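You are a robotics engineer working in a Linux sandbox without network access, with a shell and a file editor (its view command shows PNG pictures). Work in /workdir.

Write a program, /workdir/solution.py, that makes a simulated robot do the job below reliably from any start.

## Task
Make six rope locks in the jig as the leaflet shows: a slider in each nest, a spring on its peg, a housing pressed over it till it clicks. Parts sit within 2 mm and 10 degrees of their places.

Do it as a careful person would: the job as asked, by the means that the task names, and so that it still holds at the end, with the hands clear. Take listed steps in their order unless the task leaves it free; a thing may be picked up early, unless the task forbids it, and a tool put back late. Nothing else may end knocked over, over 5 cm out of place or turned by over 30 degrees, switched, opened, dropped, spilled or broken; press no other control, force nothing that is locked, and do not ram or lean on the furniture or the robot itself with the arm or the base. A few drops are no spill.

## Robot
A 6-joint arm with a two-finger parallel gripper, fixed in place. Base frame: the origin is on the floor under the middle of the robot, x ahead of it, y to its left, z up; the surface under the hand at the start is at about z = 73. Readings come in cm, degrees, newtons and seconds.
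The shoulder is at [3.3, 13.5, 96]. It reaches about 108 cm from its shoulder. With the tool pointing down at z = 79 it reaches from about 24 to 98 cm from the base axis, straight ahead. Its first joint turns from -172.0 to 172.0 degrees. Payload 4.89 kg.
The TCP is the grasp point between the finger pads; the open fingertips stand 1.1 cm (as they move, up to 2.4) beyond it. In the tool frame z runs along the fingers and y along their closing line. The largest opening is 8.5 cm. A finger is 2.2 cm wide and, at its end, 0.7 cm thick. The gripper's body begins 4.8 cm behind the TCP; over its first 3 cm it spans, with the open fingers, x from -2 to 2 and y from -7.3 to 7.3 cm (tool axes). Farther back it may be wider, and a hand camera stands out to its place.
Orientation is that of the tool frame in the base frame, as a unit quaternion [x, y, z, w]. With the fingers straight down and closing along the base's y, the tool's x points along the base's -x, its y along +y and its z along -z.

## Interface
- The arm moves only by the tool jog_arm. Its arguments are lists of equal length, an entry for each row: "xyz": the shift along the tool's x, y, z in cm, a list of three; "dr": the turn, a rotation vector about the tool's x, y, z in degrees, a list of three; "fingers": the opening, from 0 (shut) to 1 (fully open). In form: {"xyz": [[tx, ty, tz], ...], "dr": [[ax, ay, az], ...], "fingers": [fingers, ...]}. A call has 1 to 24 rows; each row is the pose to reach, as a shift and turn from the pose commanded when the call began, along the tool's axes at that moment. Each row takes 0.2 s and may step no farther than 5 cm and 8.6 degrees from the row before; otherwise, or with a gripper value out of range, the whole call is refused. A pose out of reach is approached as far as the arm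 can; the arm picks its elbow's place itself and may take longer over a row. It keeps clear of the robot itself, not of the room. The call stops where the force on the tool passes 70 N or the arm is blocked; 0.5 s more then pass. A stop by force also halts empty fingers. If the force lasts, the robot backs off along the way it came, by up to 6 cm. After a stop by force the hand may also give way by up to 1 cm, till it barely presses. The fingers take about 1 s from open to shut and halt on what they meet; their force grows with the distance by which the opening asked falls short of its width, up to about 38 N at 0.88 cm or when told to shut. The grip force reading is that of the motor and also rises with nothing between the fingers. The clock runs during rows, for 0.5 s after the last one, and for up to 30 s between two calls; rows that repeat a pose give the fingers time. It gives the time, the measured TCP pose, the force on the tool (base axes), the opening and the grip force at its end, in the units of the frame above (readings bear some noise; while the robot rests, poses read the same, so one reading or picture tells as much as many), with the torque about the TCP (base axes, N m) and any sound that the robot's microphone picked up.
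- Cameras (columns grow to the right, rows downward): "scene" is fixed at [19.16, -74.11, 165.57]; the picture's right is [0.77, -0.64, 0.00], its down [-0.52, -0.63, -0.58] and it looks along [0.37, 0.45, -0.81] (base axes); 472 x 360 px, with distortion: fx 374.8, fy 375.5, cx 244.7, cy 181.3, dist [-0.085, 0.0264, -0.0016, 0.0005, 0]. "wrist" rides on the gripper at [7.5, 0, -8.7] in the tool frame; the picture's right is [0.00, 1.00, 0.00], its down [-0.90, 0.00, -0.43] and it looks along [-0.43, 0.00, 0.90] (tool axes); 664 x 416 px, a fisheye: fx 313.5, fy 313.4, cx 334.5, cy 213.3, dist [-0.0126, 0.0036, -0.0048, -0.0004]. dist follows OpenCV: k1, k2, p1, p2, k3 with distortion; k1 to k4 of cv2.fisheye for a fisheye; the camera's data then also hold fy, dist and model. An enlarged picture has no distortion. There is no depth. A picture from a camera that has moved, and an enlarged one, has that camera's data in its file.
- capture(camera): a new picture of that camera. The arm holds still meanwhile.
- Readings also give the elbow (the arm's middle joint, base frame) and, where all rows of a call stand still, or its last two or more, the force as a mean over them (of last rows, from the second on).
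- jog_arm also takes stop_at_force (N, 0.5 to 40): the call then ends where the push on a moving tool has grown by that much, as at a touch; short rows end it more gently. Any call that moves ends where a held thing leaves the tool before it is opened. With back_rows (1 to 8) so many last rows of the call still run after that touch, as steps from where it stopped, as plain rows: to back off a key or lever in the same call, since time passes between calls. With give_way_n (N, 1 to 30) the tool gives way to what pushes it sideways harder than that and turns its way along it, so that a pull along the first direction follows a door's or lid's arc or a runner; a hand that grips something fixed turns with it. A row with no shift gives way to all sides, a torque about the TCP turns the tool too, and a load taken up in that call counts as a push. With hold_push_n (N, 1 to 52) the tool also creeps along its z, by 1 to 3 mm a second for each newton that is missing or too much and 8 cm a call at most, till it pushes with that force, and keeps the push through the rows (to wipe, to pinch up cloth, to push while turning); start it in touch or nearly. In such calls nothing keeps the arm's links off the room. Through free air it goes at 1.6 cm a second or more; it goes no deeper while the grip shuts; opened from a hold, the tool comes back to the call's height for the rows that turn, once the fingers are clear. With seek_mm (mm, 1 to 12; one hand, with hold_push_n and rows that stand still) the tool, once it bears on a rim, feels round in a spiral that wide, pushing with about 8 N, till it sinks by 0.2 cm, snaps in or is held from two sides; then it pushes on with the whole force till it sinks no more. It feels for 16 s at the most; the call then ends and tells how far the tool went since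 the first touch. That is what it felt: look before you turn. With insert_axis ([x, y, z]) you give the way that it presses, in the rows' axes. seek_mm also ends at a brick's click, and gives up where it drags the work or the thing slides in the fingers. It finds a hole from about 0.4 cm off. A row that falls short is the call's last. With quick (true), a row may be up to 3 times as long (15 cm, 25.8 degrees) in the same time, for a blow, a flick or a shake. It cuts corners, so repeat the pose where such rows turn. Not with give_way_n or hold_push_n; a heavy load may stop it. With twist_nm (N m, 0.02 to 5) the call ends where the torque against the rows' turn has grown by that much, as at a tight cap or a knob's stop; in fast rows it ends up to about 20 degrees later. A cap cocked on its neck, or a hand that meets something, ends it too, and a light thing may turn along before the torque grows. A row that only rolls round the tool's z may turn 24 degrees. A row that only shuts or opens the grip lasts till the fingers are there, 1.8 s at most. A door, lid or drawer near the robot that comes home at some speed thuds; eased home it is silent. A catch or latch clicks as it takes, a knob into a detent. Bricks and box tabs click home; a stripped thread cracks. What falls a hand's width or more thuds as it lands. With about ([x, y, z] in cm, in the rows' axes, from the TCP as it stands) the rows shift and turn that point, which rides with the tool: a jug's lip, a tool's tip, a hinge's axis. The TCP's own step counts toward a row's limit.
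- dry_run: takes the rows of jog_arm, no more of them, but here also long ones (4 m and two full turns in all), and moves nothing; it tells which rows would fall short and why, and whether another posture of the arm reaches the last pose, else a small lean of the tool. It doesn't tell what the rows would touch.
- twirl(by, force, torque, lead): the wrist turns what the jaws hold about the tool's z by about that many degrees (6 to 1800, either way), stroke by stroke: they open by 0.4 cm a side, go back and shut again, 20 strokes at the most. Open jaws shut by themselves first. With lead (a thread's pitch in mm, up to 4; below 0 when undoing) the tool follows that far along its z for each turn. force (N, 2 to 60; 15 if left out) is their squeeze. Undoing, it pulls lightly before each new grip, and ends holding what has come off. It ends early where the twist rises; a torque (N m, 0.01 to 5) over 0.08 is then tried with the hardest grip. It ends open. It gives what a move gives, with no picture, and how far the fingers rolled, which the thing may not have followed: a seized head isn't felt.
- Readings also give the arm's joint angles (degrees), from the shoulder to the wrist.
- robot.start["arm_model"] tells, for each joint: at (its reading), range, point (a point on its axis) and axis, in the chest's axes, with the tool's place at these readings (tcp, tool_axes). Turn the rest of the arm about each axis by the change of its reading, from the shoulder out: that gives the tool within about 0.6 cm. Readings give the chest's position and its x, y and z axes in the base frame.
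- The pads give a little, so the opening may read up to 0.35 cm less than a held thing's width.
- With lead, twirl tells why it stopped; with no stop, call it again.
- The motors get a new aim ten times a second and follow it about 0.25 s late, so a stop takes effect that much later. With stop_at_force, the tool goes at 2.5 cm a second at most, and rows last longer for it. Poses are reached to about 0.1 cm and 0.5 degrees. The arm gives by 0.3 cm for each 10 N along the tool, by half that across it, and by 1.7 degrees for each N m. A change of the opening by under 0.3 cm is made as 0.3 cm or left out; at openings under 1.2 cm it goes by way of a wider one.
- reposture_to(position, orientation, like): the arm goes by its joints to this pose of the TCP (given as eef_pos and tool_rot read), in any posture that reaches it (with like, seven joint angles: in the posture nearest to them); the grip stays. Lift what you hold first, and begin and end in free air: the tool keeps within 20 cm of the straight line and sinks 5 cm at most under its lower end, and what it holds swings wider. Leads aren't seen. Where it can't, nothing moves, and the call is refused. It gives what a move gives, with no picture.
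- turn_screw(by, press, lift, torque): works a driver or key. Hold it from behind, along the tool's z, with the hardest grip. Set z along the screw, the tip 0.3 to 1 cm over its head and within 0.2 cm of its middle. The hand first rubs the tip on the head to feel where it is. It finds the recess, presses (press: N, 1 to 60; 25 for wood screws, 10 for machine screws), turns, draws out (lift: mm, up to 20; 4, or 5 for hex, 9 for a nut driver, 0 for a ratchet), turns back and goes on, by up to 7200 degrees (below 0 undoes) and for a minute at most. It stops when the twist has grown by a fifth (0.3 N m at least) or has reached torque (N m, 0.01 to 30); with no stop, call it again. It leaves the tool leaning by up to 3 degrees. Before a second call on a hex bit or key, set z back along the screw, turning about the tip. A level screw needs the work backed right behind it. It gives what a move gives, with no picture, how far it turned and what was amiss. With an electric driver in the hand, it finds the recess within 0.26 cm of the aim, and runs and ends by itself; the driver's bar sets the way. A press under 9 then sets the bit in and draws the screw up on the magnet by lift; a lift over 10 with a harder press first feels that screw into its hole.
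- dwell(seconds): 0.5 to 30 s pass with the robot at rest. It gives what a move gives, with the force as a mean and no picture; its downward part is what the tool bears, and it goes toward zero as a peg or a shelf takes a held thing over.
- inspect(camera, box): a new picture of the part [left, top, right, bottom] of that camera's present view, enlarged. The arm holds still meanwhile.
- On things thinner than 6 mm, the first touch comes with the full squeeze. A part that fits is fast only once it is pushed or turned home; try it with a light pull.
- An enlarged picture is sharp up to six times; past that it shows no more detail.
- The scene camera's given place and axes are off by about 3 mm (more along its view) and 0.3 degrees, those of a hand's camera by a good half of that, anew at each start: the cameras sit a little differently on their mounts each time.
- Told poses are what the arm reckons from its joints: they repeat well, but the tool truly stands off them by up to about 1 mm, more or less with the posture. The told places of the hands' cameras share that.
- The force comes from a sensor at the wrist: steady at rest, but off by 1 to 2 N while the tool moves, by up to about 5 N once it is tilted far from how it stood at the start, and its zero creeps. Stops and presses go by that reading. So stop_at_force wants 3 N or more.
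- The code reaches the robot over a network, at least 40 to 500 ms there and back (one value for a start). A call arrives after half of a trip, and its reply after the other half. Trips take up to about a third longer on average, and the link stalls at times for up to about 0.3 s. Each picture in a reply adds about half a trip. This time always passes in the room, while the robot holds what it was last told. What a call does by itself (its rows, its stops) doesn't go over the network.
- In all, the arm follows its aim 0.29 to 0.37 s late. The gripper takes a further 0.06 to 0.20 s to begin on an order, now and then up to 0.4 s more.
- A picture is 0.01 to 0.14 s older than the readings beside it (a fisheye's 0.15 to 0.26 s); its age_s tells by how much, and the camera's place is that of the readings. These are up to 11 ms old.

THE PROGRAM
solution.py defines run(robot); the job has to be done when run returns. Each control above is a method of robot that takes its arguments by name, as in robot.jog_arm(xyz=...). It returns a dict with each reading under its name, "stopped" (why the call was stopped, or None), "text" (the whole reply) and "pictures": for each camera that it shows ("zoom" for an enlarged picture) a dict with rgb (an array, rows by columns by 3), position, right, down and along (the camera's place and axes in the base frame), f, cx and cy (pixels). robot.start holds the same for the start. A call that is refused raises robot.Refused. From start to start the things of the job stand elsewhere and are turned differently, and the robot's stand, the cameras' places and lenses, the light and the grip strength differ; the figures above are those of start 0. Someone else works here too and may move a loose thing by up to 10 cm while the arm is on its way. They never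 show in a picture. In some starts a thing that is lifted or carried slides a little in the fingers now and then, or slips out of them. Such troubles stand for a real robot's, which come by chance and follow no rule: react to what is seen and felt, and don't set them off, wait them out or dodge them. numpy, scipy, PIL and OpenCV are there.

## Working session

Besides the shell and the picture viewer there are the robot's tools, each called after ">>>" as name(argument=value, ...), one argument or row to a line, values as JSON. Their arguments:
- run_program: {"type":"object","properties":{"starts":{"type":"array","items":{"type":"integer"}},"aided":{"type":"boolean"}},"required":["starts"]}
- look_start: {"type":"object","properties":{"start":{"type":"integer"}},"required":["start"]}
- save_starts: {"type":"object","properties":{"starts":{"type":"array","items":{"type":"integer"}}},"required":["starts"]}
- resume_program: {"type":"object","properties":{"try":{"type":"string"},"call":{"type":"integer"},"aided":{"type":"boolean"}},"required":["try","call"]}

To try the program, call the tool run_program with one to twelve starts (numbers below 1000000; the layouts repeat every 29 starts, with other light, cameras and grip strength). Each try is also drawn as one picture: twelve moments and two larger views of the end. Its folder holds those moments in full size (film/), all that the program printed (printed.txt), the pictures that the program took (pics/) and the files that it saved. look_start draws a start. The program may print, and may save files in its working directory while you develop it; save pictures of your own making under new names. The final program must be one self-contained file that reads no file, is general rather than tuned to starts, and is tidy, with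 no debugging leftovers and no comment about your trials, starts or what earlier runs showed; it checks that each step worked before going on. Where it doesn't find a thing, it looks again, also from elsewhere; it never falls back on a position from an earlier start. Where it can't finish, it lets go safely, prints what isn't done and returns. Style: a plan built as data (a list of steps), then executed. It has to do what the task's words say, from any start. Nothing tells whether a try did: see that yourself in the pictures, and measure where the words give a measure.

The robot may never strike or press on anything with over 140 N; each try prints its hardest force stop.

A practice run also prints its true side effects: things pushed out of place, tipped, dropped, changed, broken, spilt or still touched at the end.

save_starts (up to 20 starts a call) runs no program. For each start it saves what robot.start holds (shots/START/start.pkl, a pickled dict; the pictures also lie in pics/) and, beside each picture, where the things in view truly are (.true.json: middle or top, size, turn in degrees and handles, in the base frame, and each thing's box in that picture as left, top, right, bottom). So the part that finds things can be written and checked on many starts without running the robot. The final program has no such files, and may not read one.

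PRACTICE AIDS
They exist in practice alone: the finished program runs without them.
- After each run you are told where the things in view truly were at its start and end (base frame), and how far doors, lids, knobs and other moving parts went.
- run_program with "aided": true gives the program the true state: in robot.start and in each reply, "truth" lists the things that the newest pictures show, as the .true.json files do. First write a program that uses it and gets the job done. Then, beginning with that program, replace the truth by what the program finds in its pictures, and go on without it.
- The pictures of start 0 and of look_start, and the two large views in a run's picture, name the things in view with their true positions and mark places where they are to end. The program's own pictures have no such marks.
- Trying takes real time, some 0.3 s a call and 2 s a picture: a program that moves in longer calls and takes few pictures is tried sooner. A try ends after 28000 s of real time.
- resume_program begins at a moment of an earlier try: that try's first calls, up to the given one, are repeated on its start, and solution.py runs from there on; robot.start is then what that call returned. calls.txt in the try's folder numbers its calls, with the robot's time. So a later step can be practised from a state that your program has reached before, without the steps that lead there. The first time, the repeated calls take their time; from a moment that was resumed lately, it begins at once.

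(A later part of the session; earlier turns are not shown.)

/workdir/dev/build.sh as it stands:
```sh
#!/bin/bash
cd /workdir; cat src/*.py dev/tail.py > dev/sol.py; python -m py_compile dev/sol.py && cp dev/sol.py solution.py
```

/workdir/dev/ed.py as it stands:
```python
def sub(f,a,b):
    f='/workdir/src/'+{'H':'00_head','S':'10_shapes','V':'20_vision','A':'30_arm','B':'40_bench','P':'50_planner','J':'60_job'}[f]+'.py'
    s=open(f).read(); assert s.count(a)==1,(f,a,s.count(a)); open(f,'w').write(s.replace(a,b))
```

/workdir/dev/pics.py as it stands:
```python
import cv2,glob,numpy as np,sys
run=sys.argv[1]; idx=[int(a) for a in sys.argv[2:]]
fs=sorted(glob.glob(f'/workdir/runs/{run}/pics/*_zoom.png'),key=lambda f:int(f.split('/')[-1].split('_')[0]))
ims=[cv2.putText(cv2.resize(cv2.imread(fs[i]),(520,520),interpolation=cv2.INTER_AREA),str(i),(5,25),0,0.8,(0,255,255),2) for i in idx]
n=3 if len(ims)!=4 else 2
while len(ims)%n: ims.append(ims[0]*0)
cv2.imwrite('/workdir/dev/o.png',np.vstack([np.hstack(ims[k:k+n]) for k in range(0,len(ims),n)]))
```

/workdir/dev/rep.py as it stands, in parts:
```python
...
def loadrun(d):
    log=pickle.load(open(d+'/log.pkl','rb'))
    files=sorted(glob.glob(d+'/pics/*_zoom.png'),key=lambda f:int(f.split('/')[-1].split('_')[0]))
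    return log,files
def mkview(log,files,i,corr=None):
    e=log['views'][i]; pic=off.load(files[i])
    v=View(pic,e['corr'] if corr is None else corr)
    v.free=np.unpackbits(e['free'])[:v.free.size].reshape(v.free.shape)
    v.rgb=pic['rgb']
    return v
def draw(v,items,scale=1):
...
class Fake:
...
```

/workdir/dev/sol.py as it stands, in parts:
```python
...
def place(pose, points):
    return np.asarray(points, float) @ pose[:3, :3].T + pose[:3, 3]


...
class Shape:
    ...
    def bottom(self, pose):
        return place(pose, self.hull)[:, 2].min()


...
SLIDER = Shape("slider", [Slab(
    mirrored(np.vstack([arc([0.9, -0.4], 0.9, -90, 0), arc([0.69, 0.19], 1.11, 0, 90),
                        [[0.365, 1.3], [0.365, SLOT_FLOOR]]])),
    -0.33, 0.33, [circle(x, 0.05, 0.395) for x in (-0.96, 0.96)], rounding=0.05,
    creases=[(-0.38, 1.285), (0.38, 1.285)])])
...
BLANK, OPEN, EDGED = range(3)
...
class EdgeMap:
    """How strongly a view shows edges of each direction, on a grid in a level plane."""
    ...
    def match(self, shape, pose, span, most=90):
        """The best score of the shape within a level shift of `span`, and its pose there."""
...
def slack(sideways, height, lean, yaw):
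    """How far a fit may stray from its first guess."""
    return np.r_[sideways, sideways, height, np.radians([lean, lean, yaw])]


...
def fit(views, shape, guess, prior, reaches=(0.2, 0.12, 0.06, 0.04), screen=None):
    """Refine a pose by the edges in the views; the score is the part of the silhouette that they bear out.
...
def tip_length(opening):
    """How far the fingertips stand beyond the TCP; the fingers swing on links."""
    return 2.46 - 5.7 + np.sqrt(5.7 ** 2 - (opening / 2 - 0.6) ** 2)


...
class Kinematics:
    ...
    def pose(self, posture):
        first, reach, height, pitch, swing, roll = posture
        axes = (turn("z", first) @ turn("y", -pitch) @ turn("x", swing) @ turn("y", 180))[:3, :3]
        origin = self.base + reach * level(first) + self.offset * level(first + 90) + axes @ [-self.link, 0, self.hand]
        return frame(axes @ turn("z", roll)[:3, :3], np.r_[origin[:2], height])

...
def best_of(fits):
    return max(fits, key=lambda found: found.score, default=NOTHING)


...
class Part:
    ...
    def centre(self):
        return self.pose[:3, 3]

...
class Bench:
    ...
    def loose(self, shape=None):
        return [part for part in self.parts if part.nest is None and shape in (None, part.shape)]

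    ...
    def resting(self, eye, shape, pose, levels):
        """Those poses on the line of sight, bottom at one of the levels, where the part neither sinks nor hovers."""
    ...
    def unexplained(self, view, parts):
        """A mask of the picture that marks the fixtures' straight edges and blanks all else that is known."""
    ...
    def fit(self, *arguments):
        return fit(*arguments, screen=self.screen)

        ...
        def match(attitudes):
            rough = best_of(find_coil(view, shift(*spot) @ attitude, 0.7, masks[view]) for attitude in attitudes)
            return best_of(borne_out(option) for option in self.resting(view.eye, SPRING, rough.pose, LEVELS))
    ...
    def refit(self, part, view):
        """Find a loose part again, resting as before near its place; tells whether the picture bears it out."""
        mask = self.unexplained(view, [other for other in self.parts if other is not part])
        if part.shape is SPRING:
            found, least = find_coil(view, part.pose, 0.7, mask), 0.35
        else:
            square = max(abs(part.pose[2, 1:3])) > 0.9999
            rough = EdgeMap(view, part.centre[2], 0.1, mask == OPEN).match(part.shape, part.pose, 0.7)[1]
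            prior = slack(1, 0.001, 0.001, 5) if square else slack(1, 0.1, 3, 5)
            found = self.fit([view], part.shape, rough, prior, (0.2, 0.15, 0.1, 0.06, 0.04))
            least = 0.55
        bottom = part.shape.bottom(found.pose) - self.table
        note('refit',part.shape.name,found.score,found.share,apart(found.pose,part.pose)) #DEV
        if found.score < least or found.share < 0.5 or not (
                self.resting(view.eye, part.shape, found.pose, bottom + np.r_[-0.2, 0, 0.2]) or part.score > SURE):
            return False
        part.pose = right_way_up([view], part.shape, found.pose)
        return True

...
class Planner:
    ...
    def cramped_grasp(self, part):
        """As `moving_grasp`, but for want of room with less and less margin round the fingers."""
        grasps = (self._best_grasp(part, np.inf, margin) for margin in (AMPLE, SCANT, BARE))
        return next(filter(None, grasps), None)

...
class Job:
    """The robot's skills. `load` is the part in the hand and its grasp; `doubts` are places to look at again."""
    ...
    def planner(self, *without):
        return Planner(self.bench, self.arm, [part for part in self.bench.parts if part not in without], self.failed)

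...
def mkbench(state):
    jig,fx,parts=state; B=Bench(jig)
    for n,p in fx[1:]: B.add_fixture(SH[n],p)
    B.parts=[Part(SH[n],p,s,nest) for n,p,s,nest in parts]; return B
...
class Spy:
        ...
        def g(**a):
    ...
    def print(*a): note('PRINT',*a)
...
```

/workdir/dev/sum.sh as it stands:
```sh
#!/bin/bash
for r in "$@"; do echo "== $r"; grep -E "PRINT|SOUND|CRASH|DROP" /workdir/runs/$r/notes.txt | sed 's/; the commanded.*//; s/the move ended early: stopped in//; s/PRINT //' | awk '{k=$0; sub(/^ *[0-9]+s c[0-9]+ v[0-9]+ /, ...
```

>>> run_program(
  starts=[68,69,71,72,73],
  aided=true,
)

```text
start 68: the program ran to its end; ended at 1081 s after 520 calls; force stops 0; side effects: none; picture: runs/036_start68/film.png
truly, at the start (base frame, cm): rope lock slider middle [54.7, -29.5, 74.3], turned -174.0 degrees; rope lock slider middle [78.9, -41.8, 74.3], turned 94.0 degrees; rope lock slider middle [57.1, -56.1, 74.3], turned 81.0 degrees; rope lock slider middle [68.2, -37.8, 75.3], turned 150.0 degrees; rope lock slider middle [84.0, -55.4, 74.3], turned 23.0 degrees; rope lock slider middle [54.6, -35.1, 74.3], turned 136.0 degrees; rope lock housing middle [50.5, -18.9, 73.6], turned -124.0 degrees; rope lock housing middle [76.7, -32.4, 73.6], turned 75.0 degrees; rope lock housing middle [62.5, -31.2, 74.6], turned -133.0 degrees; rope lock housing middle [57.9, -23.3, 73.6], turned -58.0 degrees; rope lock housing middle [67.5, -20.4, 74.6], turned -84.0 degrees; rope lock housing middle [79.9, -23.5, 73.6], turned -23.0 degrees
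truly, at the end (base frame, cm): rope lock spring middle [70.8, -22.6, 76.4], turned -122.0 degrees; rope lock slider middle [65.2, -22.7, 75.3], turned -90.0 degrees; rope lock spring middle [65.2, -22.6, 76.4], turned -108.0 degrees; rope lock slider middle [70.8, -22.6, 75.3], turned 90.0 degrees; rope lock housing middle [65.2, -35.5, 76.3], turned -90.0 degrees; rope lock housing middle [65.2, -29.1, 76.3], turned 90.0 degrees; rope lock housing middle [70.8, -29.1, 76.3], turned 90.0 degrees; rope lock housing middle [70.8, -22.6, 76.3], turned -90.0 degrees; rope lock housing middle [70.8, -35.4, 76.3], turned 90.0 degrees; rope lock housing middle [65.2, -22.7, 76.3], turned 90.0 degrees; housing rack middle [68.0, -6.5, 73.9], turned -90.0 degrees; slider rack middle [68.0, -51.5, 73.9], turned -90.0 degrees; rope lock leaflet middle [95.1, -26.5, 86.3], turned -94.0 degrees; spring rack middle [68.0, -64.0, 73.9], turned -90.0 degrees
400 MB; 0 setbacks;  831s c520 v116 PRINT Six rope locks are assembled.

start 69: the program ran to its end; ended at 904 s after 453 calls; force stops 0; side effects: none; picture: runs/036_start69/film.png
truly, at the start (base frame, cm): rope lock slider middle [66.9, -28.2, 74.3], turned -68.0 degrees; rope lock spring middle [43.2, -31.6, 74.0], turned -118.0 degrees; rope lock slider middle [70.7, -67.2, 74.3], turned 60.0 degrees; rope lock spring middle [69.7, -39.7, 74.0], turned 74.0 degrees; rope lock slider middle [70.7, -27.3, 74.3], turned -106.0 degrees; rope lock spring middle [45.1, -50.4, 74.0], turned -103.0 degrees; rope lock slider middle [52.6, -57.0, 75.5], turned -164.0 degrees; rope lock slider middle [71.3, -54.7, 74.3], turned -103.0 degrees; rope lock spring middle [44.1, -39.6, 74.0], turned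 16.0 degrees; rope lock slider middle [58.0, -26.9, 75.3], turned -97.0 degrees; rope lock spring middle [66.2, -34.1, 74.0], turned -95.0 degrees; rope lock housing middle [40.9, -11.0, 73.6], turned 74.0 degrees; rope lock housing middle [40.1, 0.4, 73.6], turned 4.0 degrees; rope lock housing middle [72.0, -6.1, 73.6], turned -108.0 degrees; rope lock housing middle [45.3, -21.0, 73.6], turned -161.0 degrees; rope lock housing middle [70.4, -20.5, 73.6], turned 126.0 degrees
truly, at the end (base frame, cm): rope lock slider middle [55.2, -22.6, 75.3], turned 90.0 degrees; rope lock spring middle [60.8, -22.6, 76.4], turned 74.0 degrees; rope lock spring middle [55.2, -22.6, 76.4], turned -104.0 degrees; rope lock slider middle [60.8, -22.6, 75.3], turned 90.0 degrees; rope lock housing middle [60.8, -29.0, 76.3], turned -90.0 degrees; rope lock housing middle [60.8, -22.6, 76.3], turned -90.0 degrees; rope lock housing middle [55.2, -22.6, 76.3], turned 90.0 degrees; rope lock housing middle [60.8, -35.5, 76.3], turned -90.0 degrees; rope lock housing middle [55.2, -35.4, 76.3], turned -90.0 degrees; rope lock housing middle [55.2, -28.9, 76.3], turned 90.0 degrees; housing rack middle [58.0, -6.5, 73.9], turned -90.0 degrees; slider rack middle [57.9, -51.3, 73.9], turned -99.0 degrees; rope lock leaflet middle [85.5, -27.7, 86.3], turned -89.0 degrees; spring rack middle [58.0, -64.0, 73.9], turned -90.0 degrees
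391 MB; 0 setbacks;  718s c453 v104 PRINT Six rope locks are assembled.

start 71: the program ran to its end; ended at 1174 s after 549 calls; force stops 0; side effects: none; picture: runs/036_start71/film.png
truly, at the start (base frame, cm): rope lock slider middle [63.0, -36.7, 75.3], turned -36.0 degrees; rope lock slider middle [45.7, -61.4, 74.3], turned 57.0 degrees; rope lock slider middle [51.1, -38.1, 74.3], turned 113.0 degrees; rope lock spring middle [48.5, -74.3, 74.0], turned -129.0 degrees; rope lock slider middle [72.1, -37.3, 73.3], turned 49.0 degrees; rope lock slider middle [68.2, -47.7, 73.3], turned -173.0 degrees; rope lock slider middle [55.8, -46.9, 74.3], turned 178.0 degrees; rope lock housing middle [70.3, -32.0, 74.1], turned -119.0 degrees; rope lock housing middle [49.2, -24.6, 73.6], turned 90.0 degrees; rope lock housing middle [39.8, -16.2, 73.6], turned 88.0 degrees; rope lock housing middle [54.5, -31.8, 73.6], turned -30.0 degrees; rope lock housing middle [62.8, -25.7, 74.6], turned -115.0 degrees; rope lock housing middle [58.7, -22.6, 74.7], turned -100.0 degrees
truly, at the end (base frame, cm): rope lock slider middle [65.8, -27.7, 75.3], turned -90.0 degrees; rope lock spring middle [60.3, -27.6, 76.4], turned 54.0 degrees; rope lock spring middle [65.8, -27.6, 76.4], turned -129.0 degrees; rope lock slider middle [60.2, -27.6, 75.3], turned 90.0 degrees; rope lock housing middle [65.8, -40.5, 76.3], turned 90.0 degrees; rope lock housing middle [60.2, -27.6, 76.3], turned 90.0 degrees; rope lock housing middle [60.2, -34.0, 76.3], turned 90.0 degrees; rope lock housing middle [65.8, -27.7, 76.3], turned -90.0 degrees; rope lock housing middle [60.2, -40.5, 76.3], turned 90.0 degrees; rope lock housing middle [65.8, -34.1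, 76.3], turned 90.0 degrees; rope lock leaflet middle [86.6, -33.1, 86.3], turned -91.0 degrees; housing rack middle [63.0, -11.5, 73.9], turned -90.0 degrees; slider rack middle [63.0, -56.5, 73.9], turned -90.0 degrees; spring rack middle [65.3, -67.8, 73.9], turned -90.0 degrees
403 MB; 0 setbacks;  900s c549 v115 PRINT Six rope locks are assembled.

start 72: the program ran to its end; ended at 1195 s after 540 calls; force stops 0; side effects: none; picture: runs/036_start72/film.png
truly, at the start (base frame, cm): rope lock slider middle [51.8, -45.2, 74.3], turned 160.0 degrees; rope lock spring middle [64.2, -60.0, 73.3], turned 177.0 degrees; rope lock slider middle [63.4, -37.2, 75.3], turned -41.0 degrees; rope lock spring middle [69.7, -63.6, 75.2], turned -45.0 degrees; rope lock slider middle [72.3, -69.9, 74.3], turned -37.0 degrees; rope lock spring middle [59.4, -68.1, 74.0], turned -153.0 degrees; rope lock slider middle [72.2, -32.9, 74.3], turned 12.0 degrees; rope lock spring middle [54.8, -40.0, 74.0], turned 115.0 degrees; rope lock slider middle [76.7, -21.7, 74.3], turned -13.0 degrees; rope lock spring middle [68.6, -69.7, 74.0], turned -119.0 degrees; rope lock slider middle [47.6, -59.6, 74.3], turned 28.0 degrees; rope lock spring middle [75.6, -62.5, 74.0], turned 25.0 degrees; rope lock housing middle [64.7, 0.0, 74.8], turned -90.0 degrees; rope lock housing middle [72.5, -23.1, 73.6], turned -91.0 degrees; rope lock housing middle [61.7, -17.5, 74.6], turned -41.0 degrees; rope lock housing middle [36.9, -23.8, 73.6], turned -76.0 degrees
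truly, at the end (base frame, cm): rope lock spring middle [60.2, -22.6, 76.4], turned -32.0 degrees; rope lock slider middle [65.8, -22.6, 75.3], turned -90.0 degrees; rope lock slider middle [60.2, -22.7, 75.3], turned -90.0 degrees; rope lock spring middle [65.8, -22.6, 76.4], turned -153.0 degrees; rope lock housing middle [60.2, -35.4, 76.3], turned -90.0 degrees; rope lock housing middle [65.8, -35.5, 76.3], turned 90.0 degrees; rope lock housing middle [65.8, -22.6, 76.3], turned -90.0 degrees; rope lock housing middle [60.2, -22.7, 76.3], turned -90.0 degrees; rope lock housing middle [65.8, -28.9, 76.3], turned 90.0 degrees; rope lock housing middle [60.2, -29.1, 76.3], turned -90.0 degrees; slider rack middle [60.8, -51.1, 73.9], turned -103.0 degrees; housing rack middle [62.2, -5.4, 73.9], turned -89.0 degrees; rope lock leaflet middle [91.5, -27.4, 86.3], turned -91.0 degrees; spring rack middle [63.0, -64.0, 73.9], turned -90.0 degrees
570 MB; 1 setbacks;  932s c540 v121 PRINT Six rope locks are assembled.

start 73: the program ran to its end; ended at 1310 s after 517 calls; force stops 0; side effects: none; picture: runs/036_start73/film.png
truly, at the start (base frame, cm): rope lock slider middle [60.6, -31.7, 74.3], turned -96.0 degrees; rope lock spring middle [56.4, -67.6, 74.0], turned 77.0 degrees; rope lock slider middle [75.1, -70.8, 74.3], turned 54.0 degrees; rope lock slider middle [57.0, -54.7, 74.3], turned -78.0 degrees; rope lock slider middle [60.1, -70.3, 74.3], turned 83.0 degrees; rope lock slider middle [51.8, -31.8, 74.3], turned 71.0 degrees; rope lock slider middle [55.3, -39.6, 74.3], turned 177.0 degrees; rope lock housing middle [56.5, 0.7, 73.6], turned -86.0 degrees; rope lock housing middle [76.7, -26.4, 73.6], turned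 67.0 degrees; rope lock housing middle [73.0, -29.1, 74.6], turned -92.0 degrees; rope lock housing middle [65.9, -14.7, 74.2], turned 66.0 degrees; rope lock housing middle [44.0, -17.9, 73.6], turned -31.0 degrees; rope lock housing middle [74.2, -40.0, 74.4], turned -138.0 degrees; housing rack middle [68.0, -6.5, 73.9], turned -90.0 degrees
truly, at the end (base frame, cm): rope lock slider middle [65.2, -22.7, 75.3], turned -90.0 degrees; rope lock spring middle [70.8, -22.5, 76.4], turned 173.0 degrees; rope lock slider middle [70.8, -22.5, 75.3], turned 90.0 degrees; rope lock spring middle [65.2, -22.6, 76.4], turned 93.0 degrees; rope lock housing middle [65.2, -29.1, 76.3], turned 90.0 degrees; rope lock housing middle [70.8, -29.1, 76.3], turned -90.0 degrees; rope lock housing middle [70.8, -22.5, 76.3], turned -90.0 degrees; rope lock housing middle [65.2, -22.7, 76.3], turned 90.0 degrees; rope lock housing middle [65.2, -35.4, 76.3], turned 90.0 degrees; rope lock housing middle [70.8, -35.4, 76.3], turned -90.0 degrees; rope lock leaflet middle [91.6, -29.7, 86.3], turned -86.0 degrees; housing rack middle [68.0, -6.5, 73.9], turned -90.0 degrees; slider rack middle [68.0, -51.5, 73.9], turned -90.0 degrees; spring rack middle [68.0, -64.0, 73.9], turned -90.0 degrees
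405 MB; 3 setbacks;  935s c517 v116 PRINT Six rope locks are assembled.
```

```bash
cd /workdir/dev && N=20 bash sum.sh 036_start{68,69,71,72,73}
```

```text
== 036_start68
 831s c520 v116 Six rope locks are assembled.
== 036_start69
 718s c453 v104 Six rope locks are assembled.
== 036_start71
 900s c549 v115 Six rope locks are assembled.
== 036_start72
 351s c155 v43 fit slider 4: the slider has slid in the fingers
 932s c540 v121 Six rope locks are assembled.
== 036_start73
 470s c248 v61 fit spring 5:  row 12: the held thing left the tool
 850s c464 v100 fit housing 6:  row 18: the held thing left the tool
 862s c471 v103 fit housing 6: the housing is not as it was seen before
 935s c517 v116 Six rope locks are assembled.
```

```bash
cd /workdir/dev && cat > q.py <<'EOF'
from rep import *
ims=[]
for run,i in (('035_start64',104),('036_start73',103),('034_start60',53),('034_start61',22)):
    log,files=loadrun('/workdir/runs/'+run); w=log['views'][i]; b=mkbench(w['state']); p=min(b.loose(),key=lambda p:np.linalg.norm(p.centre-w['point']))
    ts=[ts for c,ts in log['truth'] if c<=w['call']][-1]; x=min((x for x in ts if p.shape.name in x['name'] and 'rack' not in x['name']),key=lambda x:np.linalg.norm(x['centre']-p.centre),default=None)
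    print(run,p.shape.name,round(p.score,2),p.centre,p.pose[2,:3],x and (x['centre'],x['tilt']),[n for n in log['notes'] if f' v{i} refit' in n][:1])
    ims.append(cv2.resize(draw(mkview(log,files,i),[(p.shape,p.pose)],0.7),(464,464)))
cv2.imwrite('o.png',np.hstack(ims))
EOF
python q.py
```

```text
035_start64 housing 0.95 [ 51.14 -29.45  73.56] [ 0. -0.  1.] ([50.0, -36.1, 73.6], 90) [' 853s c471 v104 refit housing 0.00 1.00 0.55']
036_start73 housing 0.91 [ 49.68 -32.56  73.56] [-0.  0.  1.] ([42.7, -30.6, 73.6], 90) [' 862s c471 v103 refit housing 0.07 1.00 0.64']
034_start60 slider 0.58 [ 68.01 -42.54  73.66] [-0.17  0.32  0.93] ([68.1, -42.6, 73.6], 75) [' 420s c209 v53 refit slider 0.56 0.92 0.09']
034_start61 housing 0.87 [70.02 12.79 73.6 ] [ 0. -0.  1.] ([64.4, 8.6, 73.6], 90) [' 225s c82 v22 refit housing 0.05 1.00 0.63']
```

View /workdir/dev/o.png

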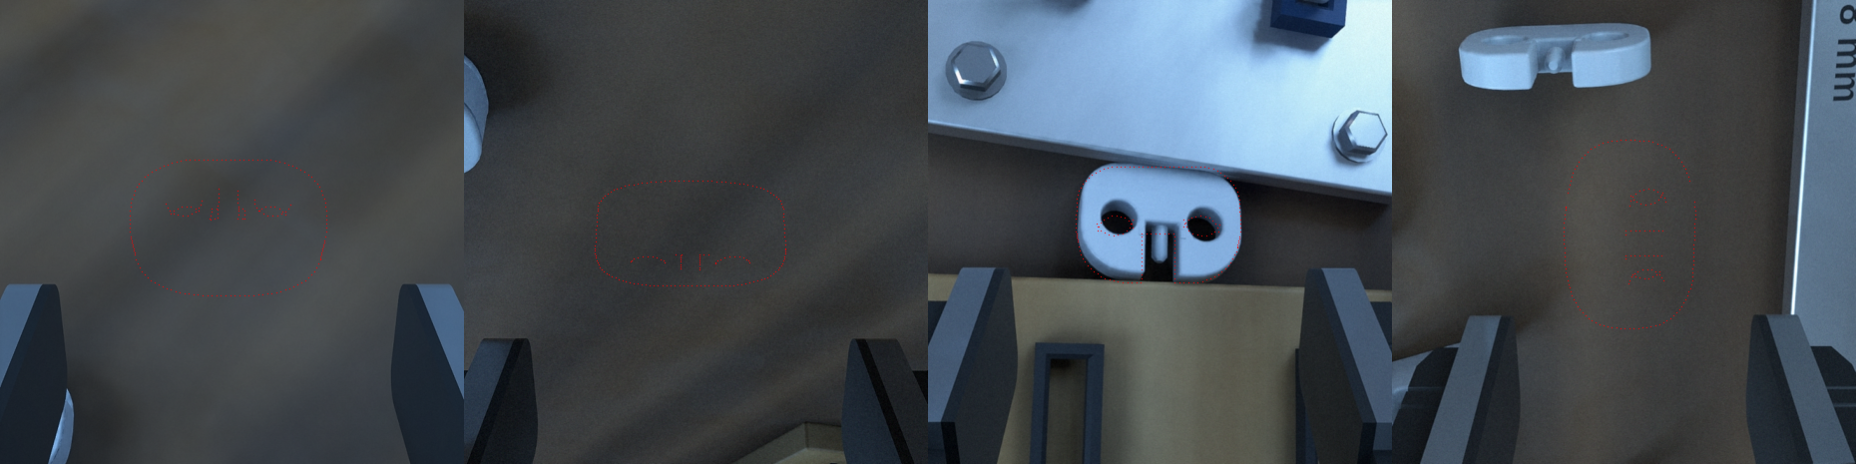

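```bash
cd /workdir/dev && awk '{c=substr($2,2)+0} c>=205 && c<=250' ../runs/034_start60/notes.txt | cut -c1-110; cat > q.py <<'EOF'
from rep import *
log,files=loadrun('/workdir/runs/034_start60')
for i in (53,56,59):
    w=log['views'][i]; b=mkbench(w['state']); p=min(b.loose(),key=lambda p:np.linalg.norm(p.centre-w['point'])); v=mkview(log,files,i)
    print(i,round(p.score,2),p.centre,p.pose[2,:3])
    mask=b.unexplained(v,[o for o in b.parts if o is not p]); rough=EdgeMap(v,p.centre[2],.1,mask==OPEN).match(p.shape,p.pose,.7)[1]
    for pr in (slack(1,.1,3,5),slack(1,.1,8,5)):
        f=b.fit([v],p.shape,rough,pr,(.2,.15,.1,.06,.04)); bt=p.shape.bottom(f.pose)-b.table
        print('  ',round(f.score,2),f.pose[:3,3],f.pose[2,:3],round(bt,2),len(b.resting(v.eye,p.shape,f.pose,bt+np.r_[-.2,0,.2])))
    if i>53:
        V=[v]+[mkview(log,files,k) for k in (i-1,i-2)]
        f=b.fit(V,p.shape,rough,slack(1,.1,8,5),(.2,.15,.1,.06,.04)); print('  3v',round(f.score,2),f.pose[:3,3],f.pose[2,:3])
EOF
python q.py
```

```text
 414s c207 v52 verify slider 0.96 0.95 [0.00 0.00 0.01]
 414s c207 v52 step fit slider 6
 420s c209 v53 refit slider 0.56 0.92 0.09
 420s c209 v53 PRINT fit slider 6: the slider is not as it was seen before
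 432s c216 v56 refit slider 0.43 0.61 0.52
 432s c216 v56 PRINT fit slider 6: the slider is not as it was seen before
 447s c224 v59 refit slider 0.94 0.98 0.05
 452s c227 v59 grip slider 3.60 3.60 [-0.01 0.05 -0.01]
 458s c231 v59 set slider 0.09
 466s c236 v60 refit slider 0.91 1.00 0.26
 470s c239 v60 grip slider 3.60 3.60 [0.00 -0.05 0.01]
 480s c244 v60 set slider 0.01
 485s c248 v61 refit slider 0.95 1.00 0.05
53 0.58 [ 68.01 -42.54  73.66] [-0.17  0.32  0.93]
   0.56 [ 68.03 -42.45  73.71] [-0.2   0.3   0.93] -0.11 0
   0.54 [ 68.04 -42.45  73.7 ] [-0.2   0.26  0.94] -0.09 0
56 0.75 [ 68.04 -42.58  73.55] [-0.    0.27  0.96]
   0.43 [ 67.98 -43.09  73.55] [-0.    0.28  0.96] -0.03 0
   0.44 [ 67.98 -43.09  73.55] [0.   0.28 0.96] -0.03 0
  3v 0.14 [ 67.64 -42.94  73.46] [-0.04  0.26  0.97]
59 0.76 [ 68.03 -42.56  73.56] [-0.01  0.27  0.96]
   0.94 [ 68.05 -42.61  73.54] [-0.    0.25  0.97] -0.0 1
   0.94 [ 68.05 -42.61  73.54] [-0.    0.25  0.97] 0.0 1
  3v 0.86 [ 68.05 -42.61  73.54] [-0.    0.26  0.97]
```

```bash
cd /workdir/dev && cat > e.py <<'EOF'
from ed import sub
sub('B','''            found = self.fit([view], part.shape, rough, prior, (0.2, 0.15, 0.1, 0.06, 0.04))
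''','''            found = best_of(self.fit([view], part.shape, guess, prior, (0.2, 0.15, 0.1, 0.06, 0.04))
                            for guess in (rough, part.pose))
''')
EOF
python e.py && bash build.sh && cat > q.py <<'EOF'
from rep import *
log,files=loadrun('/workdir/runs/034_start60')
for i in (53,56,59):
    w=log['views'][i]; b=mkbench(w['state']); p=min(b.loose(),key=lambda p:np.linalg.norm(p.centre-w['point'])); print(b.refit(p,mkview(log,files,i)),p.centre)
EOF
python q.py
```

```text
False [ 68.01 -42.54  73.66]
True [ 68.05 -42.59  73.57]
True [ 68.05 -42.61  73.54]
```

>>> run_program(
  starts=[74,76,77,80,81],
  aided=true,
)

```text
start 74: the program ran to its end; ended at 1066 s after 514 calls; force stops 0; side effects: none; picture: runs/037_start74/film.png
truly, at the start (base frame, cm): rope lock slider middle [45.0, -48.3, 74.3], turned -36.0 degrees; rope lock spring middle [45.0, -68.4, 74.0], turned -91.0 degrees; rope lock slider middle [67.4, -69.9, 74.3], turned -88.0 degrees; rope lock slider middle [63.2, -20.9, 75.3], turned -47.0 degrees; rope lock spring middle [48.1, -59.4, 74.0], turned -14.0 degrees; rope lock slider middle [47.8, -31.7, 74.3], turned 81.0 degrees; rope lock spring middle [40.1, -45.0, 74.0], turned 38.0 degrees; rope lock slider middle [71.7, -50.5, 74.3], turned -108.0 degrees; rope lock spring middle [54.2, -71.2, 74.0], turned -98.0 degrees; rope lock slider middle [68.6, -43.2, 74.3], turned 42.0 degrees; rope lock spring middle [52.1, -62.3, 75.2], turned -165.0 degrees; rope lock housing middle [69.1, -25.7, 73.6], turned 70.0 degrees; rope lock housing middle [52.7, 10.4, 73.6], turned 164.0 degrees; rope lock housing middle [40.3, -1.4, 73.6], turned -7.0 degrees; rope lock housing middle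 [45.6, -13.8, 73.6], turned 16.0 degrees; rope lock housing middle [62.7, -14.1, 74.3], turned 11.0 degrees
truly, at the end (base frame, cm): rope lock slider middle [55.2, -22.7, 75.3], turned -90.0 degrees; rope lock spring middle [55.2, -22.6, 76.4], turned -146.0 degrees; rope lock slider middle [60.8, -22.6, 75.3], turned -90.0 degrees; rope lock spring middle [60.8, -22.6, 76.4], turned -162.0 degrees; rope lock housing middle [55.2, -29.1, 76.3], turned -90.0 degrees; rope lock housing middle [55.2, -35.4, 76.3], turned -90.0 degrees; rope lock housing middle [60.8, -22.6, 76.3], turned 90.0 degrees; rope lock housing middle [60.8, -29.1, 76.3], turned -90.0 degrees; rope lock housing middle [55.2, -22.7, 76.3], turned 90.0 degrees; rope lock housing middle [60.8, -35.3, 76.3], turned -90.0 degrees; housing rack middle [58.0, -6.5, 73.9], turned -90.0 degrees; slider rack middle [58.0, -51.5, 73.9], turned -90.0 degrees; rope lock leaflet middle [84.7, -28.4, 86.3], turned -90.0 degrees; spring rack middle [58.0, -64.0, 73.9], turned -90.0 degrees
392 MB; 3 setbacks;  836s c514 v115 PRINT Six rope locks are assembled.

start 76: the program ran to its end; ended at 1161 s after 520 calls; force stops 0; side effects: none; picture: runs/037_start76/film.png
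truly, at the start (base frame, cm): rope lock slider middle [74.7, -71.4, 74.3], turned 82.0 degrees; rope lock spring middle [70.1, -59.9, 74.0], turned 127.0 degrees; rope lock slider middle [77.1, -64.5, 74.3], turned -130.0 degrees; rope lock slider middle [49.9, -45.4, 74.3], turned 72.0 degrees; rope lock spring middle [46.3, -43.1, 74.0], turned -110.0 degrees; rope lock slider middle [71.9, -43.3, 74.3], turned 45.0 degrees; rope lock slider middle [53.1, -41.1, 74.3], turned 95.0 degrees; rope lock slider middle [46.9, -35.3, 74.3], turned 26.0 degrees; rope lock spring middle [56.5, -41.9, 74.0], turned 20.0 degrees; rope lock housing middle [73.8, -6.0, 73.6], turned 30.0 degrees; rope lock housing middle [52.1, -22.9, 73.6], turned 156.0 degrees; rope lock housing middle [44.6, -23.5, 73.6], turned 119.0 degrees; rope lock housing middle [74.9, -23.5, 73.6], turned -16.0 degrees; rope lock housing middle [63.3, -7.0, 74.8], turned 79.0 degrees; rope lock housing middle [75.3, -14.8, 73.6], turned -46.0 degrees; housing rack middle [60.8, -6.4, 73.9], turned -94.0 degrees
truly, at the end (base frame, cm): rope lock slider middle [60.2, -22.7, 75.3], turned -90.0 degrees; rope lock spring middle [65.8, -22.6, 76.4], turned -126.0 degrees; rope lock spring middle [60.3, -22.7, 76.4], turned 36.0 degrees; rope lock slider middle [65.8, -22.6, 75.3], turned 90.0 degrees; rope lock housing middle [60.2, -22.7, 76.3], turned 90.0 degrees; rope lock housing middle [60.2, -35.5, 76.3], turned 90.0 degrees; rope lock housing middle [65.8, -29.0, 76.3], turned -90.0 degrees; rope lock housing middle [65.8, -35.5, 76.3], turned 90.0 degrees; rope lock housing middle [60.2, -29.0, 76.3], turned -90.0 degrees; rope lock housing middle [65.8, -22.6, 76.3], turned 91.0 degrees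; housing rack middle [60.8, -6.4, 73.9], turned -94.0 degrees; slider rack middle [63.0, -51.5, 73.9], turned -90.0 degrees; rope lock leaflet middle [89.6, -26.5, 86.3], turned -89.0 degrees; spring rack middle [63.0, -64.0, 73.9], turned -90.0 degrees
385 MB; 1 setbacks;  862s c520 v114 PRINT Six rope locks are assembled.

start 77: the program ran to its end; ended at 2207 s after 1003 calls; force stops 0; side effects: none; picture: runs/037_start77/film.png
truly, at the start (base frame, cm): rope lock slider middle [74.9, -75.3, 74.3], turned -137.0 degrees; rope lock slider middle [53.3, -50.5, 74.3], turned -6.0 degrees; rope lock slider middle [84.1, -59.5, 74.3], turned 148.0 degrees; rope lock slider middle [58.7, -77.5, 74.3], turned 89.0 degrees; rope lock slider middle [63.7, -64.8, 73.3], turned 17.0 degrees; rope lock slider middle [51.3, -42.4, 74.3], turned 58.0 degrees; rope lock housing middle [76.1, -5.9, 73.6], turned -8.0 degrees; rope lock housing middle [67.6, -40.6, 74.6], turned -77.0 degrees; rope lock housing middle [82.1, -40.5, 73.6], turned 1.0 degrees; rope lock housing middle [62.2, -36.3, 74.6], turned 60.0 degrees; rope lock housing middle [68.3, -12.3, 74.3], turned -75.0 degrees; rope lock housing middle [74.3, 2.3, 73.6], turned 53.0 degrees
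truly, at the end (base frame, cm): rope lock slider middle [65.2, -40.4, 75.3], turned -90.0 degrees; rope lock slider middle [70.8, -27.6, 75.3], turned 90.0 degrees; rope lock spring middle [70.9, -27.6, 76.4], turned 61.0 degrees; rope lock slider middle [65.2, -27.6, 75.3], turned -90.0 degrees; rope lock spring middle [65.2, -27.6, 76.4], turned 88.0 degrees; rope lock housing middle [70.8, -27.6, 76.3], turned -90.0 degrees; rope lock housing middle [70.8, -40.3, 76.3], turned -90.0 degrees; rope lock housing middle [82.1, -40.5, 73.6], turned 1.0 degrees; rope lock housing middle [65.2, -27.6, 76.3], turned -89.0 degrees; rope lock housing middle [70.8, -33.9, 76.3], turned 90.0 degrees; rope lock housing middle [65.2, -33.9, 76.3], turned 90.0 degrees; slider rack middle [68.0, -55.6, 73.9], turned -85.0 degrees; housing rack middle [59.3, -10.6, 73.9], turned -100.0 degrees; rope lock leaflet middle [96.1, -34.2, 86.3], turned -89.0 degrees; spring rack middle [68.0, -69.0, 73.9], turned -90.0 degrees
428 MB; 41 setbacks; 1719s c1003 v312 PRINT Not fitted: slider 4, spring 4, housing 4

start 80: the program ran to its end; ended at 1153 s after 544 calls; force stops 0; side effects: none; picture: runs/037_start80/film.png
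truly, at the start (base frame, cm): rope lock slider middle [80.6, -64.0, 74.3], turned 59.0 degrees; rope lock spring middle [90.4, -63.3, 74.0], turned 61.0 degrees; rope lock slider middle [70.2, -48.8, 74.3], turned 5.0 degrees; rope lock spring middle [56.1, -63.7, 74.0], turned -2.0 degrees; rope lock slider middle [68.1, -73.2, 74.3], turned 2.0 degrees; rope lock slider middle [57.5, -31.7, 74.3], turned 121.0 degrees; rope lock spring middle [61.0, -43.5, 74.0], turned -107.0 degrees; rope lock slider middle [64.7, -25.7, 74.3], turned 108.0 degrees; rope lock spring middle [57.1, -61.1, 74.0], turned -139.0 degrees; rope lock slider middle [73.2, -51.4, 75.5], turned -99.0 degrees; rope lock housing middle [57.0, -24.5, 73.6], turned 170.0 degrees; rope lock housing middle [85.8, -41.4, 73.6], turned 113.0 degrees; rope lock housing middle [89.7, -5.6, 73.6], turned 16.0 degrees; rope lock housing middle [55.0, -38.9, 73.6], turned 133.0 degrees; rope lock housing middle [63.4, -32.1, 73.6], turned -5.0 degrees; rope lock housing middle [86.8, -30.6, 73.6], turned 14.0 degrees
truly, at the end (base frame, cm): rope lock spring middle [70.2, -27.7, 76.4], turned -92.0 degrees; rope lock slider middle [70.2, -27.6, 75.3], turned 90.0 degrees; rope lock slider middle [75.8, -27.7, 75.3], turned 90.0 degrees; rope lock spring middle [75.8, -27.7, 76.4], turned -107.0 degrees; rope lock housing middle [75.8, -34.1, 76.3], turned -90.0 degrees; rope lock housing middle [70.2, -34.1, 76.3], turned -90.0 degrees; rope lock housing middle [70.2, -27.6, 76.3], turned -90.0 degrees; rope lock housing middle [75.8, -40.5, 76.3], turned -90.0 degrees; rope lock housing middle [70.2, -40.3, 76.3], turned 90.0 degrees; rope lock housing middle [75.8, -27.7, 76.3], turned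 90.0 degrees; housing rack middle [73.0, -11.5, 73.9], turned -90.0 degrees; slider rack middle [71.0, -57.5, 73.9], turned -95.0 degrees; rope lock leaflet middle [101.0, -32.9, 86.3], turned -90.0 degrees; spring rack middle [73.0, -69.0, 73.9], turned -90.0 degrees
398 MB; 1 setbacks;  899s c544 v120 PRINT Six rope locks are assembled.

start 81: the program ran to its end; ended at 1220 s after 537 calls; force stops 0; side effects: none; picture: runs/037_start81/film.png
truly, at the start (base frame, cm): rope lock slider middle [71.0, -25.4, 73.3], turned -52.0 degrees; rope lock spring middle [78.6, -68.6, 74.0], turned -119.0 degrees; rope lock slider middle [71.4, -41.1, 74.3], turned 26.0 degrees; rope lock spring middle [63.3, -68.3, 74.0], turned 123.0 degrees; rope lock slider middle [74.0, -71.9, 74.3], turned 165.0 degrees; rope lock slider middle [80.8, -64.1, 74.3], turned -49.0 degrees; rope lock slider middle [54.7, -38.8, 74.3], turned -125.0 degrees; rope lock spring middle [78.0, -37.6, 74.0], turned -171.0 degrees; rope lock slider middle [58.2, -73.3, 74.3], turned 125.0 degrees; rope lock spring middle [57.9, -61.7, 75.2], turned 38.0 degrees; rope lock housing middle [48.7, -16.5, 73.6], turned 90.0 degrees; rope lock housing middle [61.5, -17.8, 74.6], turned 180.0 degrees; rope lock housing middle [70.2, 4.3, 73.6], turned -133.0 degrees; rope lock housing middle [49.1, -31.7, 73.6], turned 106.0 degrees; rope lock housing middle [73.3, -3.4, 74.8], turned -104.0 degrees; rope lock housing middle [67.7, -13.1, 74.8], turned -95.0 degrees
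truly, at the end (base frame, cm): rope lock spring middle [60.2, -22.6, 76.4], turned -114.0 degrees; rope lock slider middle [65.8, -22.6, 75.3], turned -90.0 degrees; rope lock slider middle [65.8, -29.0, 75.3], turned -90.0 degrees; rope lock slider middle [60.2, -22.6, 75.3], turned 90.0 degrees; rope lock spring middle [65.8, -22.7, 76.4], turned 39.0 degrees; rope lock housing middle [65.8, -29.0, 76.3], turned -90.0 degrees; rope lock housing middle [60.2, -28.9, 76.3], turned 90.0 degrees; rope lock housing middle [65.8, -22.6, 76.3], turned -90.0 degrees; rope lock housing middle [60.2, -35.4, 76.3], turned -90.0 degrees; rope lock housing middle [60.2, -22.6, 76.3], turned 90.0 degrees; rope lock housing middle [65.8, -35.5, 76.3], turned 90.0 degrees; housing rack middle [65.2, -7.7, 73.9], turned -90.0 degrees; slider rack middle [63.0, -51.5, 73.9], turned -90.0 degrees; rope lock leaflet middle [91.1, -27.6, 86.3], turned -89.0 degrees; spring rack middle [67.0, -62.8, 73.9], turned -89.0 degrees
389 MB; 2 setbacks;  948s c537 v114 PRINT Six rope locks are assembled.
```

```bash
cd /workdir/dev && N=20 bash sum.sh 037_start{74,76,77,80,81}
```

```text
== 037_start74
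 175s c52 v17 clear the jig: the fingers did not close on the housing
 349s c179 v47 fit spring 1:  row 9: the held thing left the tool
 747s c457 v101 fit housing 6:  row 8: the held thing left the tool
 836s c514 v115 Six rope locks are assembled.
== 037_start76
 364s c198 v51 fit spring 3:  row 7: the held thing left the tool
 862s c520 v114 Six rope locks are assembled.
== 037_start77
 331s c148 v35 fit slider 4:  row 7: the held thing left the tool
 434s c209 v57 fit slider 4:  row 7: the force on the tool changed by as much as was asked
      x2 more
 719s c380 v126 fit slider 4:  row 6: the force on the tool changed by as much as was asked
 819s c437 v149 fit slider 4:  row 7: the force on the tool changed by as much as was asked
      x4 more
1343s c757 v261 fit spring 2:  row 10: the held thing left the tool
1394s c794 v272 fit spring 4: there is no way to take the slider
      x9 more
1588s c921 v295 fit housing 4: there is no way to take the slider
      x9 more
1716s c1001 v312 complete lock 4: there is no way to take the slider
      x9 more
1719s c1003 v312 Not fitted: slider 4, spring 4, housing 4
== 037_start80
 223s c113 v34 fit slider 5: the fingers did not close on the slider
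 899s c544 v120 Six rope locks are assembled.
== 037_start81
 172s c40 v16 clear the jig: the fingers did not close on the slider
 396s c180 v44 fit slider 6: the slider is not as it was seen before
 948s c537 v114 Six rope locks are assembled.
```

```bash
cd /workdir/dev && awk '{c=substr($2,2)+0} (c>=138 && c<=222)||(c>=790&&c<=810)' ../runs/037_start77/notes.txt | cut -c1-110; python pics.py 037_start77 36 37 38 57 59 274;  python - <<'EOF'
import cv2
im=cv2.imread('/workdir/dev/o.png'); cv2.imwrite('/workdir/dev/o.png',cv2.resize(im,None,fx=.8,fy=.8,interpolation=cv2.INTER_AREA))
EOF
grep -h -B2 "did not close" ../runs/037_*/notes.txt | cut -c1-100
```

```text
 318s c140 v34 refit slider 0.92 1.00 0.07
 321s c143 v34 grip slider 0.65 0.66 [0.04 -0.01 0.02]
 330s c147 v35 seat slider 1.00 1.00 [0.00 -0.01 -0.00]
 331s c148 v35 PRINT fit slider 4: the move ended early: stopped in row 7: the held thing left the tool; the c
 343s c155 v38 read 3 0.14 0.20 0.06
 401s c188 v54 refit slider 0.98 1.00 0.11
 404s c191 v54 grip slider 0.65 0.66 [0.01 -0.01 0.02]
 418s c196 v54 set slider 0.00
 421s c200 v55 refit slider 0.95 1.00 0.10
 424s c203 v55 grip slider 0.68 0.66 [0.02 0.04 -0.01]
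 430s c206 v56 seat slider 0.94 1.00 [-0.01 -0.00 -0.00]
 432s c208 v57 hold slider 0.89 0.89 [0.01 0.02 -0.00]
 434s c209 v57 PRINT fit slider 4: the move ended early: stopped in row 7: the force on the tool changed by as
 443s c213 v57 set slider -0.02
1391s c791 v271 ins spring 0.00 0.00 -0.00 [0.06 -0.03] [1.00 0.80 2.60]
1394s c794 v272 coil 1.00
1394s c794 v272 step fit spring 4
1394s c794 v272 PRINT fit spring 4: there is no way to take the slider
1395s c795 v272 PRINT fit spring 4: there is no way to take the slider
1395s c795 v272 PRINT fit spring 4: there is no way to take the slider
1395s c795 v272 PRINT fit spring 4: there is no way to take the slider
1396s c795 v272 PRINT fit spring 4: there is no way to take the slider
1396s c795 v272 PRINT fit spring 4: there is no way to take the slider
1396s c795 v272 PRINT fit spring 4: there is no way to take the slider
1396s c795 v272 PRINT fit spring 4: there is no way to take the slider
1396s c795 v272 PRINT fit spring 4: there is no way to take the slider
1396s c795 v272 PRINT fit spring 4: there is no way to take the slider
1396s c795 v272 step fit spring 5
1399s c797 v273 refit spring 0.85 1.00 0.04
1402s c800 v273 grip spring 0.60 0.60 [0.04 0.08 -0.02]
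1407s c803 v274 seat spring 0.85 0.67 [-0.01 -0.00 0.01]
1410s c805 v275 hold spring 0.48 0.48 [-0.07 0.01 0.00]
1414s c807 v275 ins spring 0.00 0.00 -0.02 [0.04 -0.00] [0.70 0.80 2.30]
1416s c810 v276 coil 1.00
1416s c810 v276 step fit spring 6
 170s c48 v17 refit housing 0.78 1.00 0.34
 173s c51 v17 grip housing 0.21 4.20 [0.00 0.06 -0.94]
 175s c52 v17 PRINT clear the jig: the fingers did not close on the housing
--
 219s c109 v34 refit slider 0.88 1.00 0.04
 223s c112 v34 grip slider 0.68 3.60 [0.06 0.04 0.00]
 223s c113 v34 PRINT fit slider 5: the fingers did not close on the slider
--
 165s c36 v16 refit slider 0.92 1.00 0.04
 171s c39 v16 grip slider 0.00 3.68 [-0.06 -0.06 -0.00]
 172s c40 v16 PRINT clear the jig: the fingers did not close on the slider
```

View /workdir/dev/o.png

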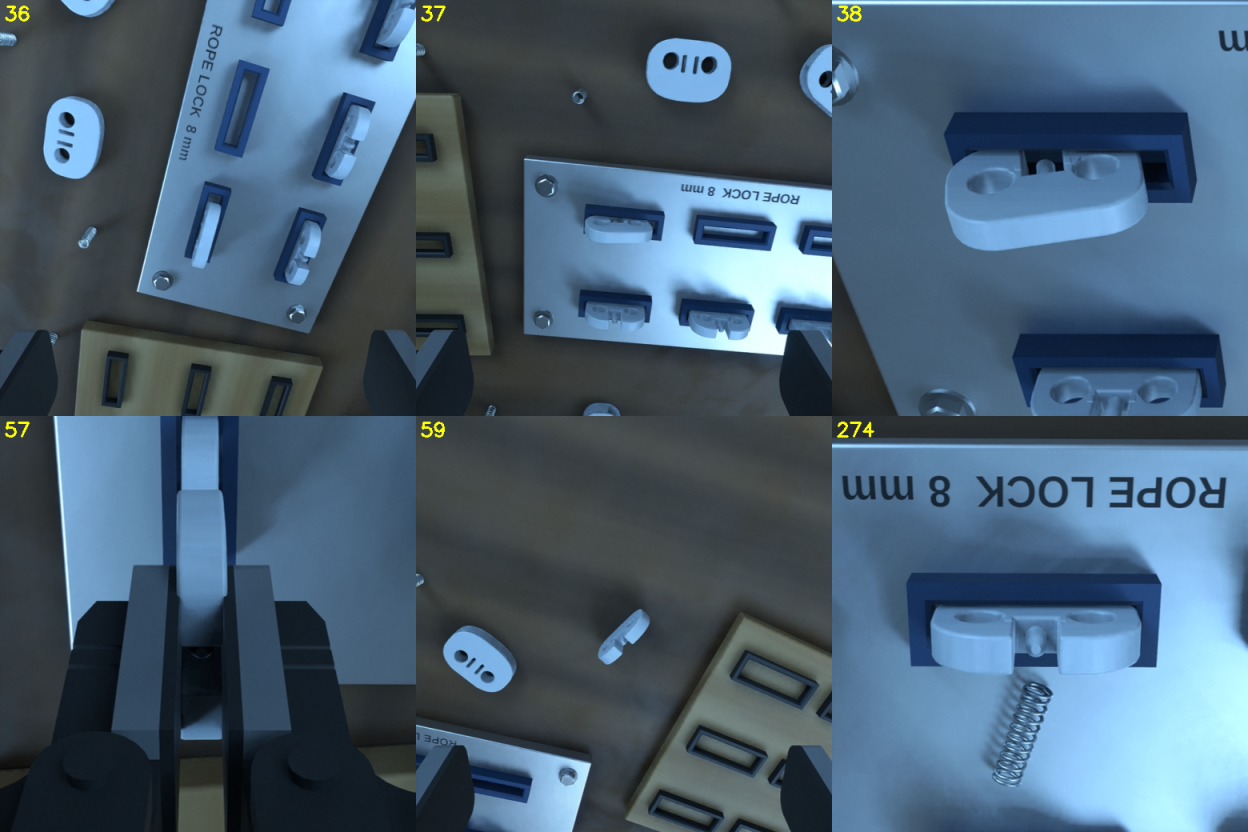

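```bash
cd /workdir/dev && cat > q.py <<'EOF'
from rep import *
log,files=loadrun('/workdir/runs/037_start77'); w=log['views'][272]; b=mkbench(w['state'])
for p in b.loose(SLIDER):
    i=min(i for i,w in enumerate(log['views']) if any(s=='slider' and np.linalg.norm(q[:3,3]-p.centre)<1 for s,q,*_ in w['state'][2])); print(p.score,p.centre,place(b.to_jig,p.centre),p.pose[2,:3],i)
    print(Job(Fake(77)).arm.kinematics.base)
ims=[]
for run,i in (('037_start74',17),('037_start80',34),('037_start81',16)):
    log,files=loadrun('/workdir/runs/'+run); w=log['views'][i]; job=Job(Fake(int(run[-2:]))); job.bench=b=mkbench(w['state']); p=min(b.loose(),key=lambda p:np.linalg.norm(p.centre-w['point']))
    v=mkview(log,files,i); b.refit(p,v); job.arm.aim=w['tool']; g=job.planner(p).cramped_grasp(p)
    print(run,p.shape.name,round(p.score,2),p.centre,p.pose[2,:3],'hold',g.hold[:3,3],'tip',round(tip_length(g.width),2),'closing in part',g.hold[1,:3],'toolz',g.tool[:3,2])
    for k in (0,2,3,4):
        ts=[ts for c,ts in log['truth'] if c<=w['call']+k][-1]; x=min((x for x in ts if p.shape.name in x['name'] and 'rack' not in x['name']),key=lambda x:np.linalg.norm(x['centre']-p.centre),default=None); print('   ',x and (x['centre'],x['tilt'],x['yaw']))
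    ims.append(cv2.resize(draw(v,[(p.shape,p.pose)],0.7),(464,464)))
cv2.imwrite('o.png',np.hstack(ims))
EOF
python q.py; sed -n '795,797p' ../runs/037_start77/calls.txt | cut -c1-200
```

```text
0.5259297070011866 [ 91.32 -83.59  74.78] [49.67 23.24  1.91] [ 0.89  0.45 -0.02] 239
[ 6.    0.01 96.01]
037_start74 housing 0.71 [ 57.89 -33.39  74.81] [-0.  0.  1.] hold [ 0.36 -0.    2.25] tip 2.26 closing in part [ 1.  0. -0.] toolz [-0.56  0.14 -0.82]
    ([69.1, -25.7, 73.6], 90, 70.0)
    ([69.1, -25.7, 73.6], 90, 70.0)
    ([69.1, -25.7, 73.6], 90, 70.0)
    ([69.1, -25.7, 73.6], 90, 70.0)
037_start80 slider 0.88 [ 80.67 -64.03  74.3 ] [0. 1. 0.] hold [ 0.84 -0.    2.01] tip 2.33 closing in part [ 1. -0.  0.] toolz [ 0.24 -0.35 -0.91]
    ([80.6, -64.0, 74.3], 0, 59.0)
    ([80.6, -64.0, 74.3], 0, 59.0)
    ([80.1, -63.3, 74.3], 1, 125.0)
    ([80.1, -63.3, 74.3], 0, 125.0)
037_start81 slider 0.87 [ 70.96 -25.49  73.3 ] [0. 0. 1.] hold [0.   0.04 2.11] tip 2.32 closing in part [-0.87  0.5  -0.  ] toolz [ 0. -0. -1.]
    ([71.0, -25.4, 73.3], 90, -52.0)
    ([78.3, -21.4, 73.3], 90, -54.0)
    ([78.3, -21.4, 73.3], 90, -54.0)
    ([78.3, -21.4, 73.3], 90, -54.0)
795 1757.7 s jog_arm
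796 1762.7 s jog_arm
797 1762.8 s inspect
```

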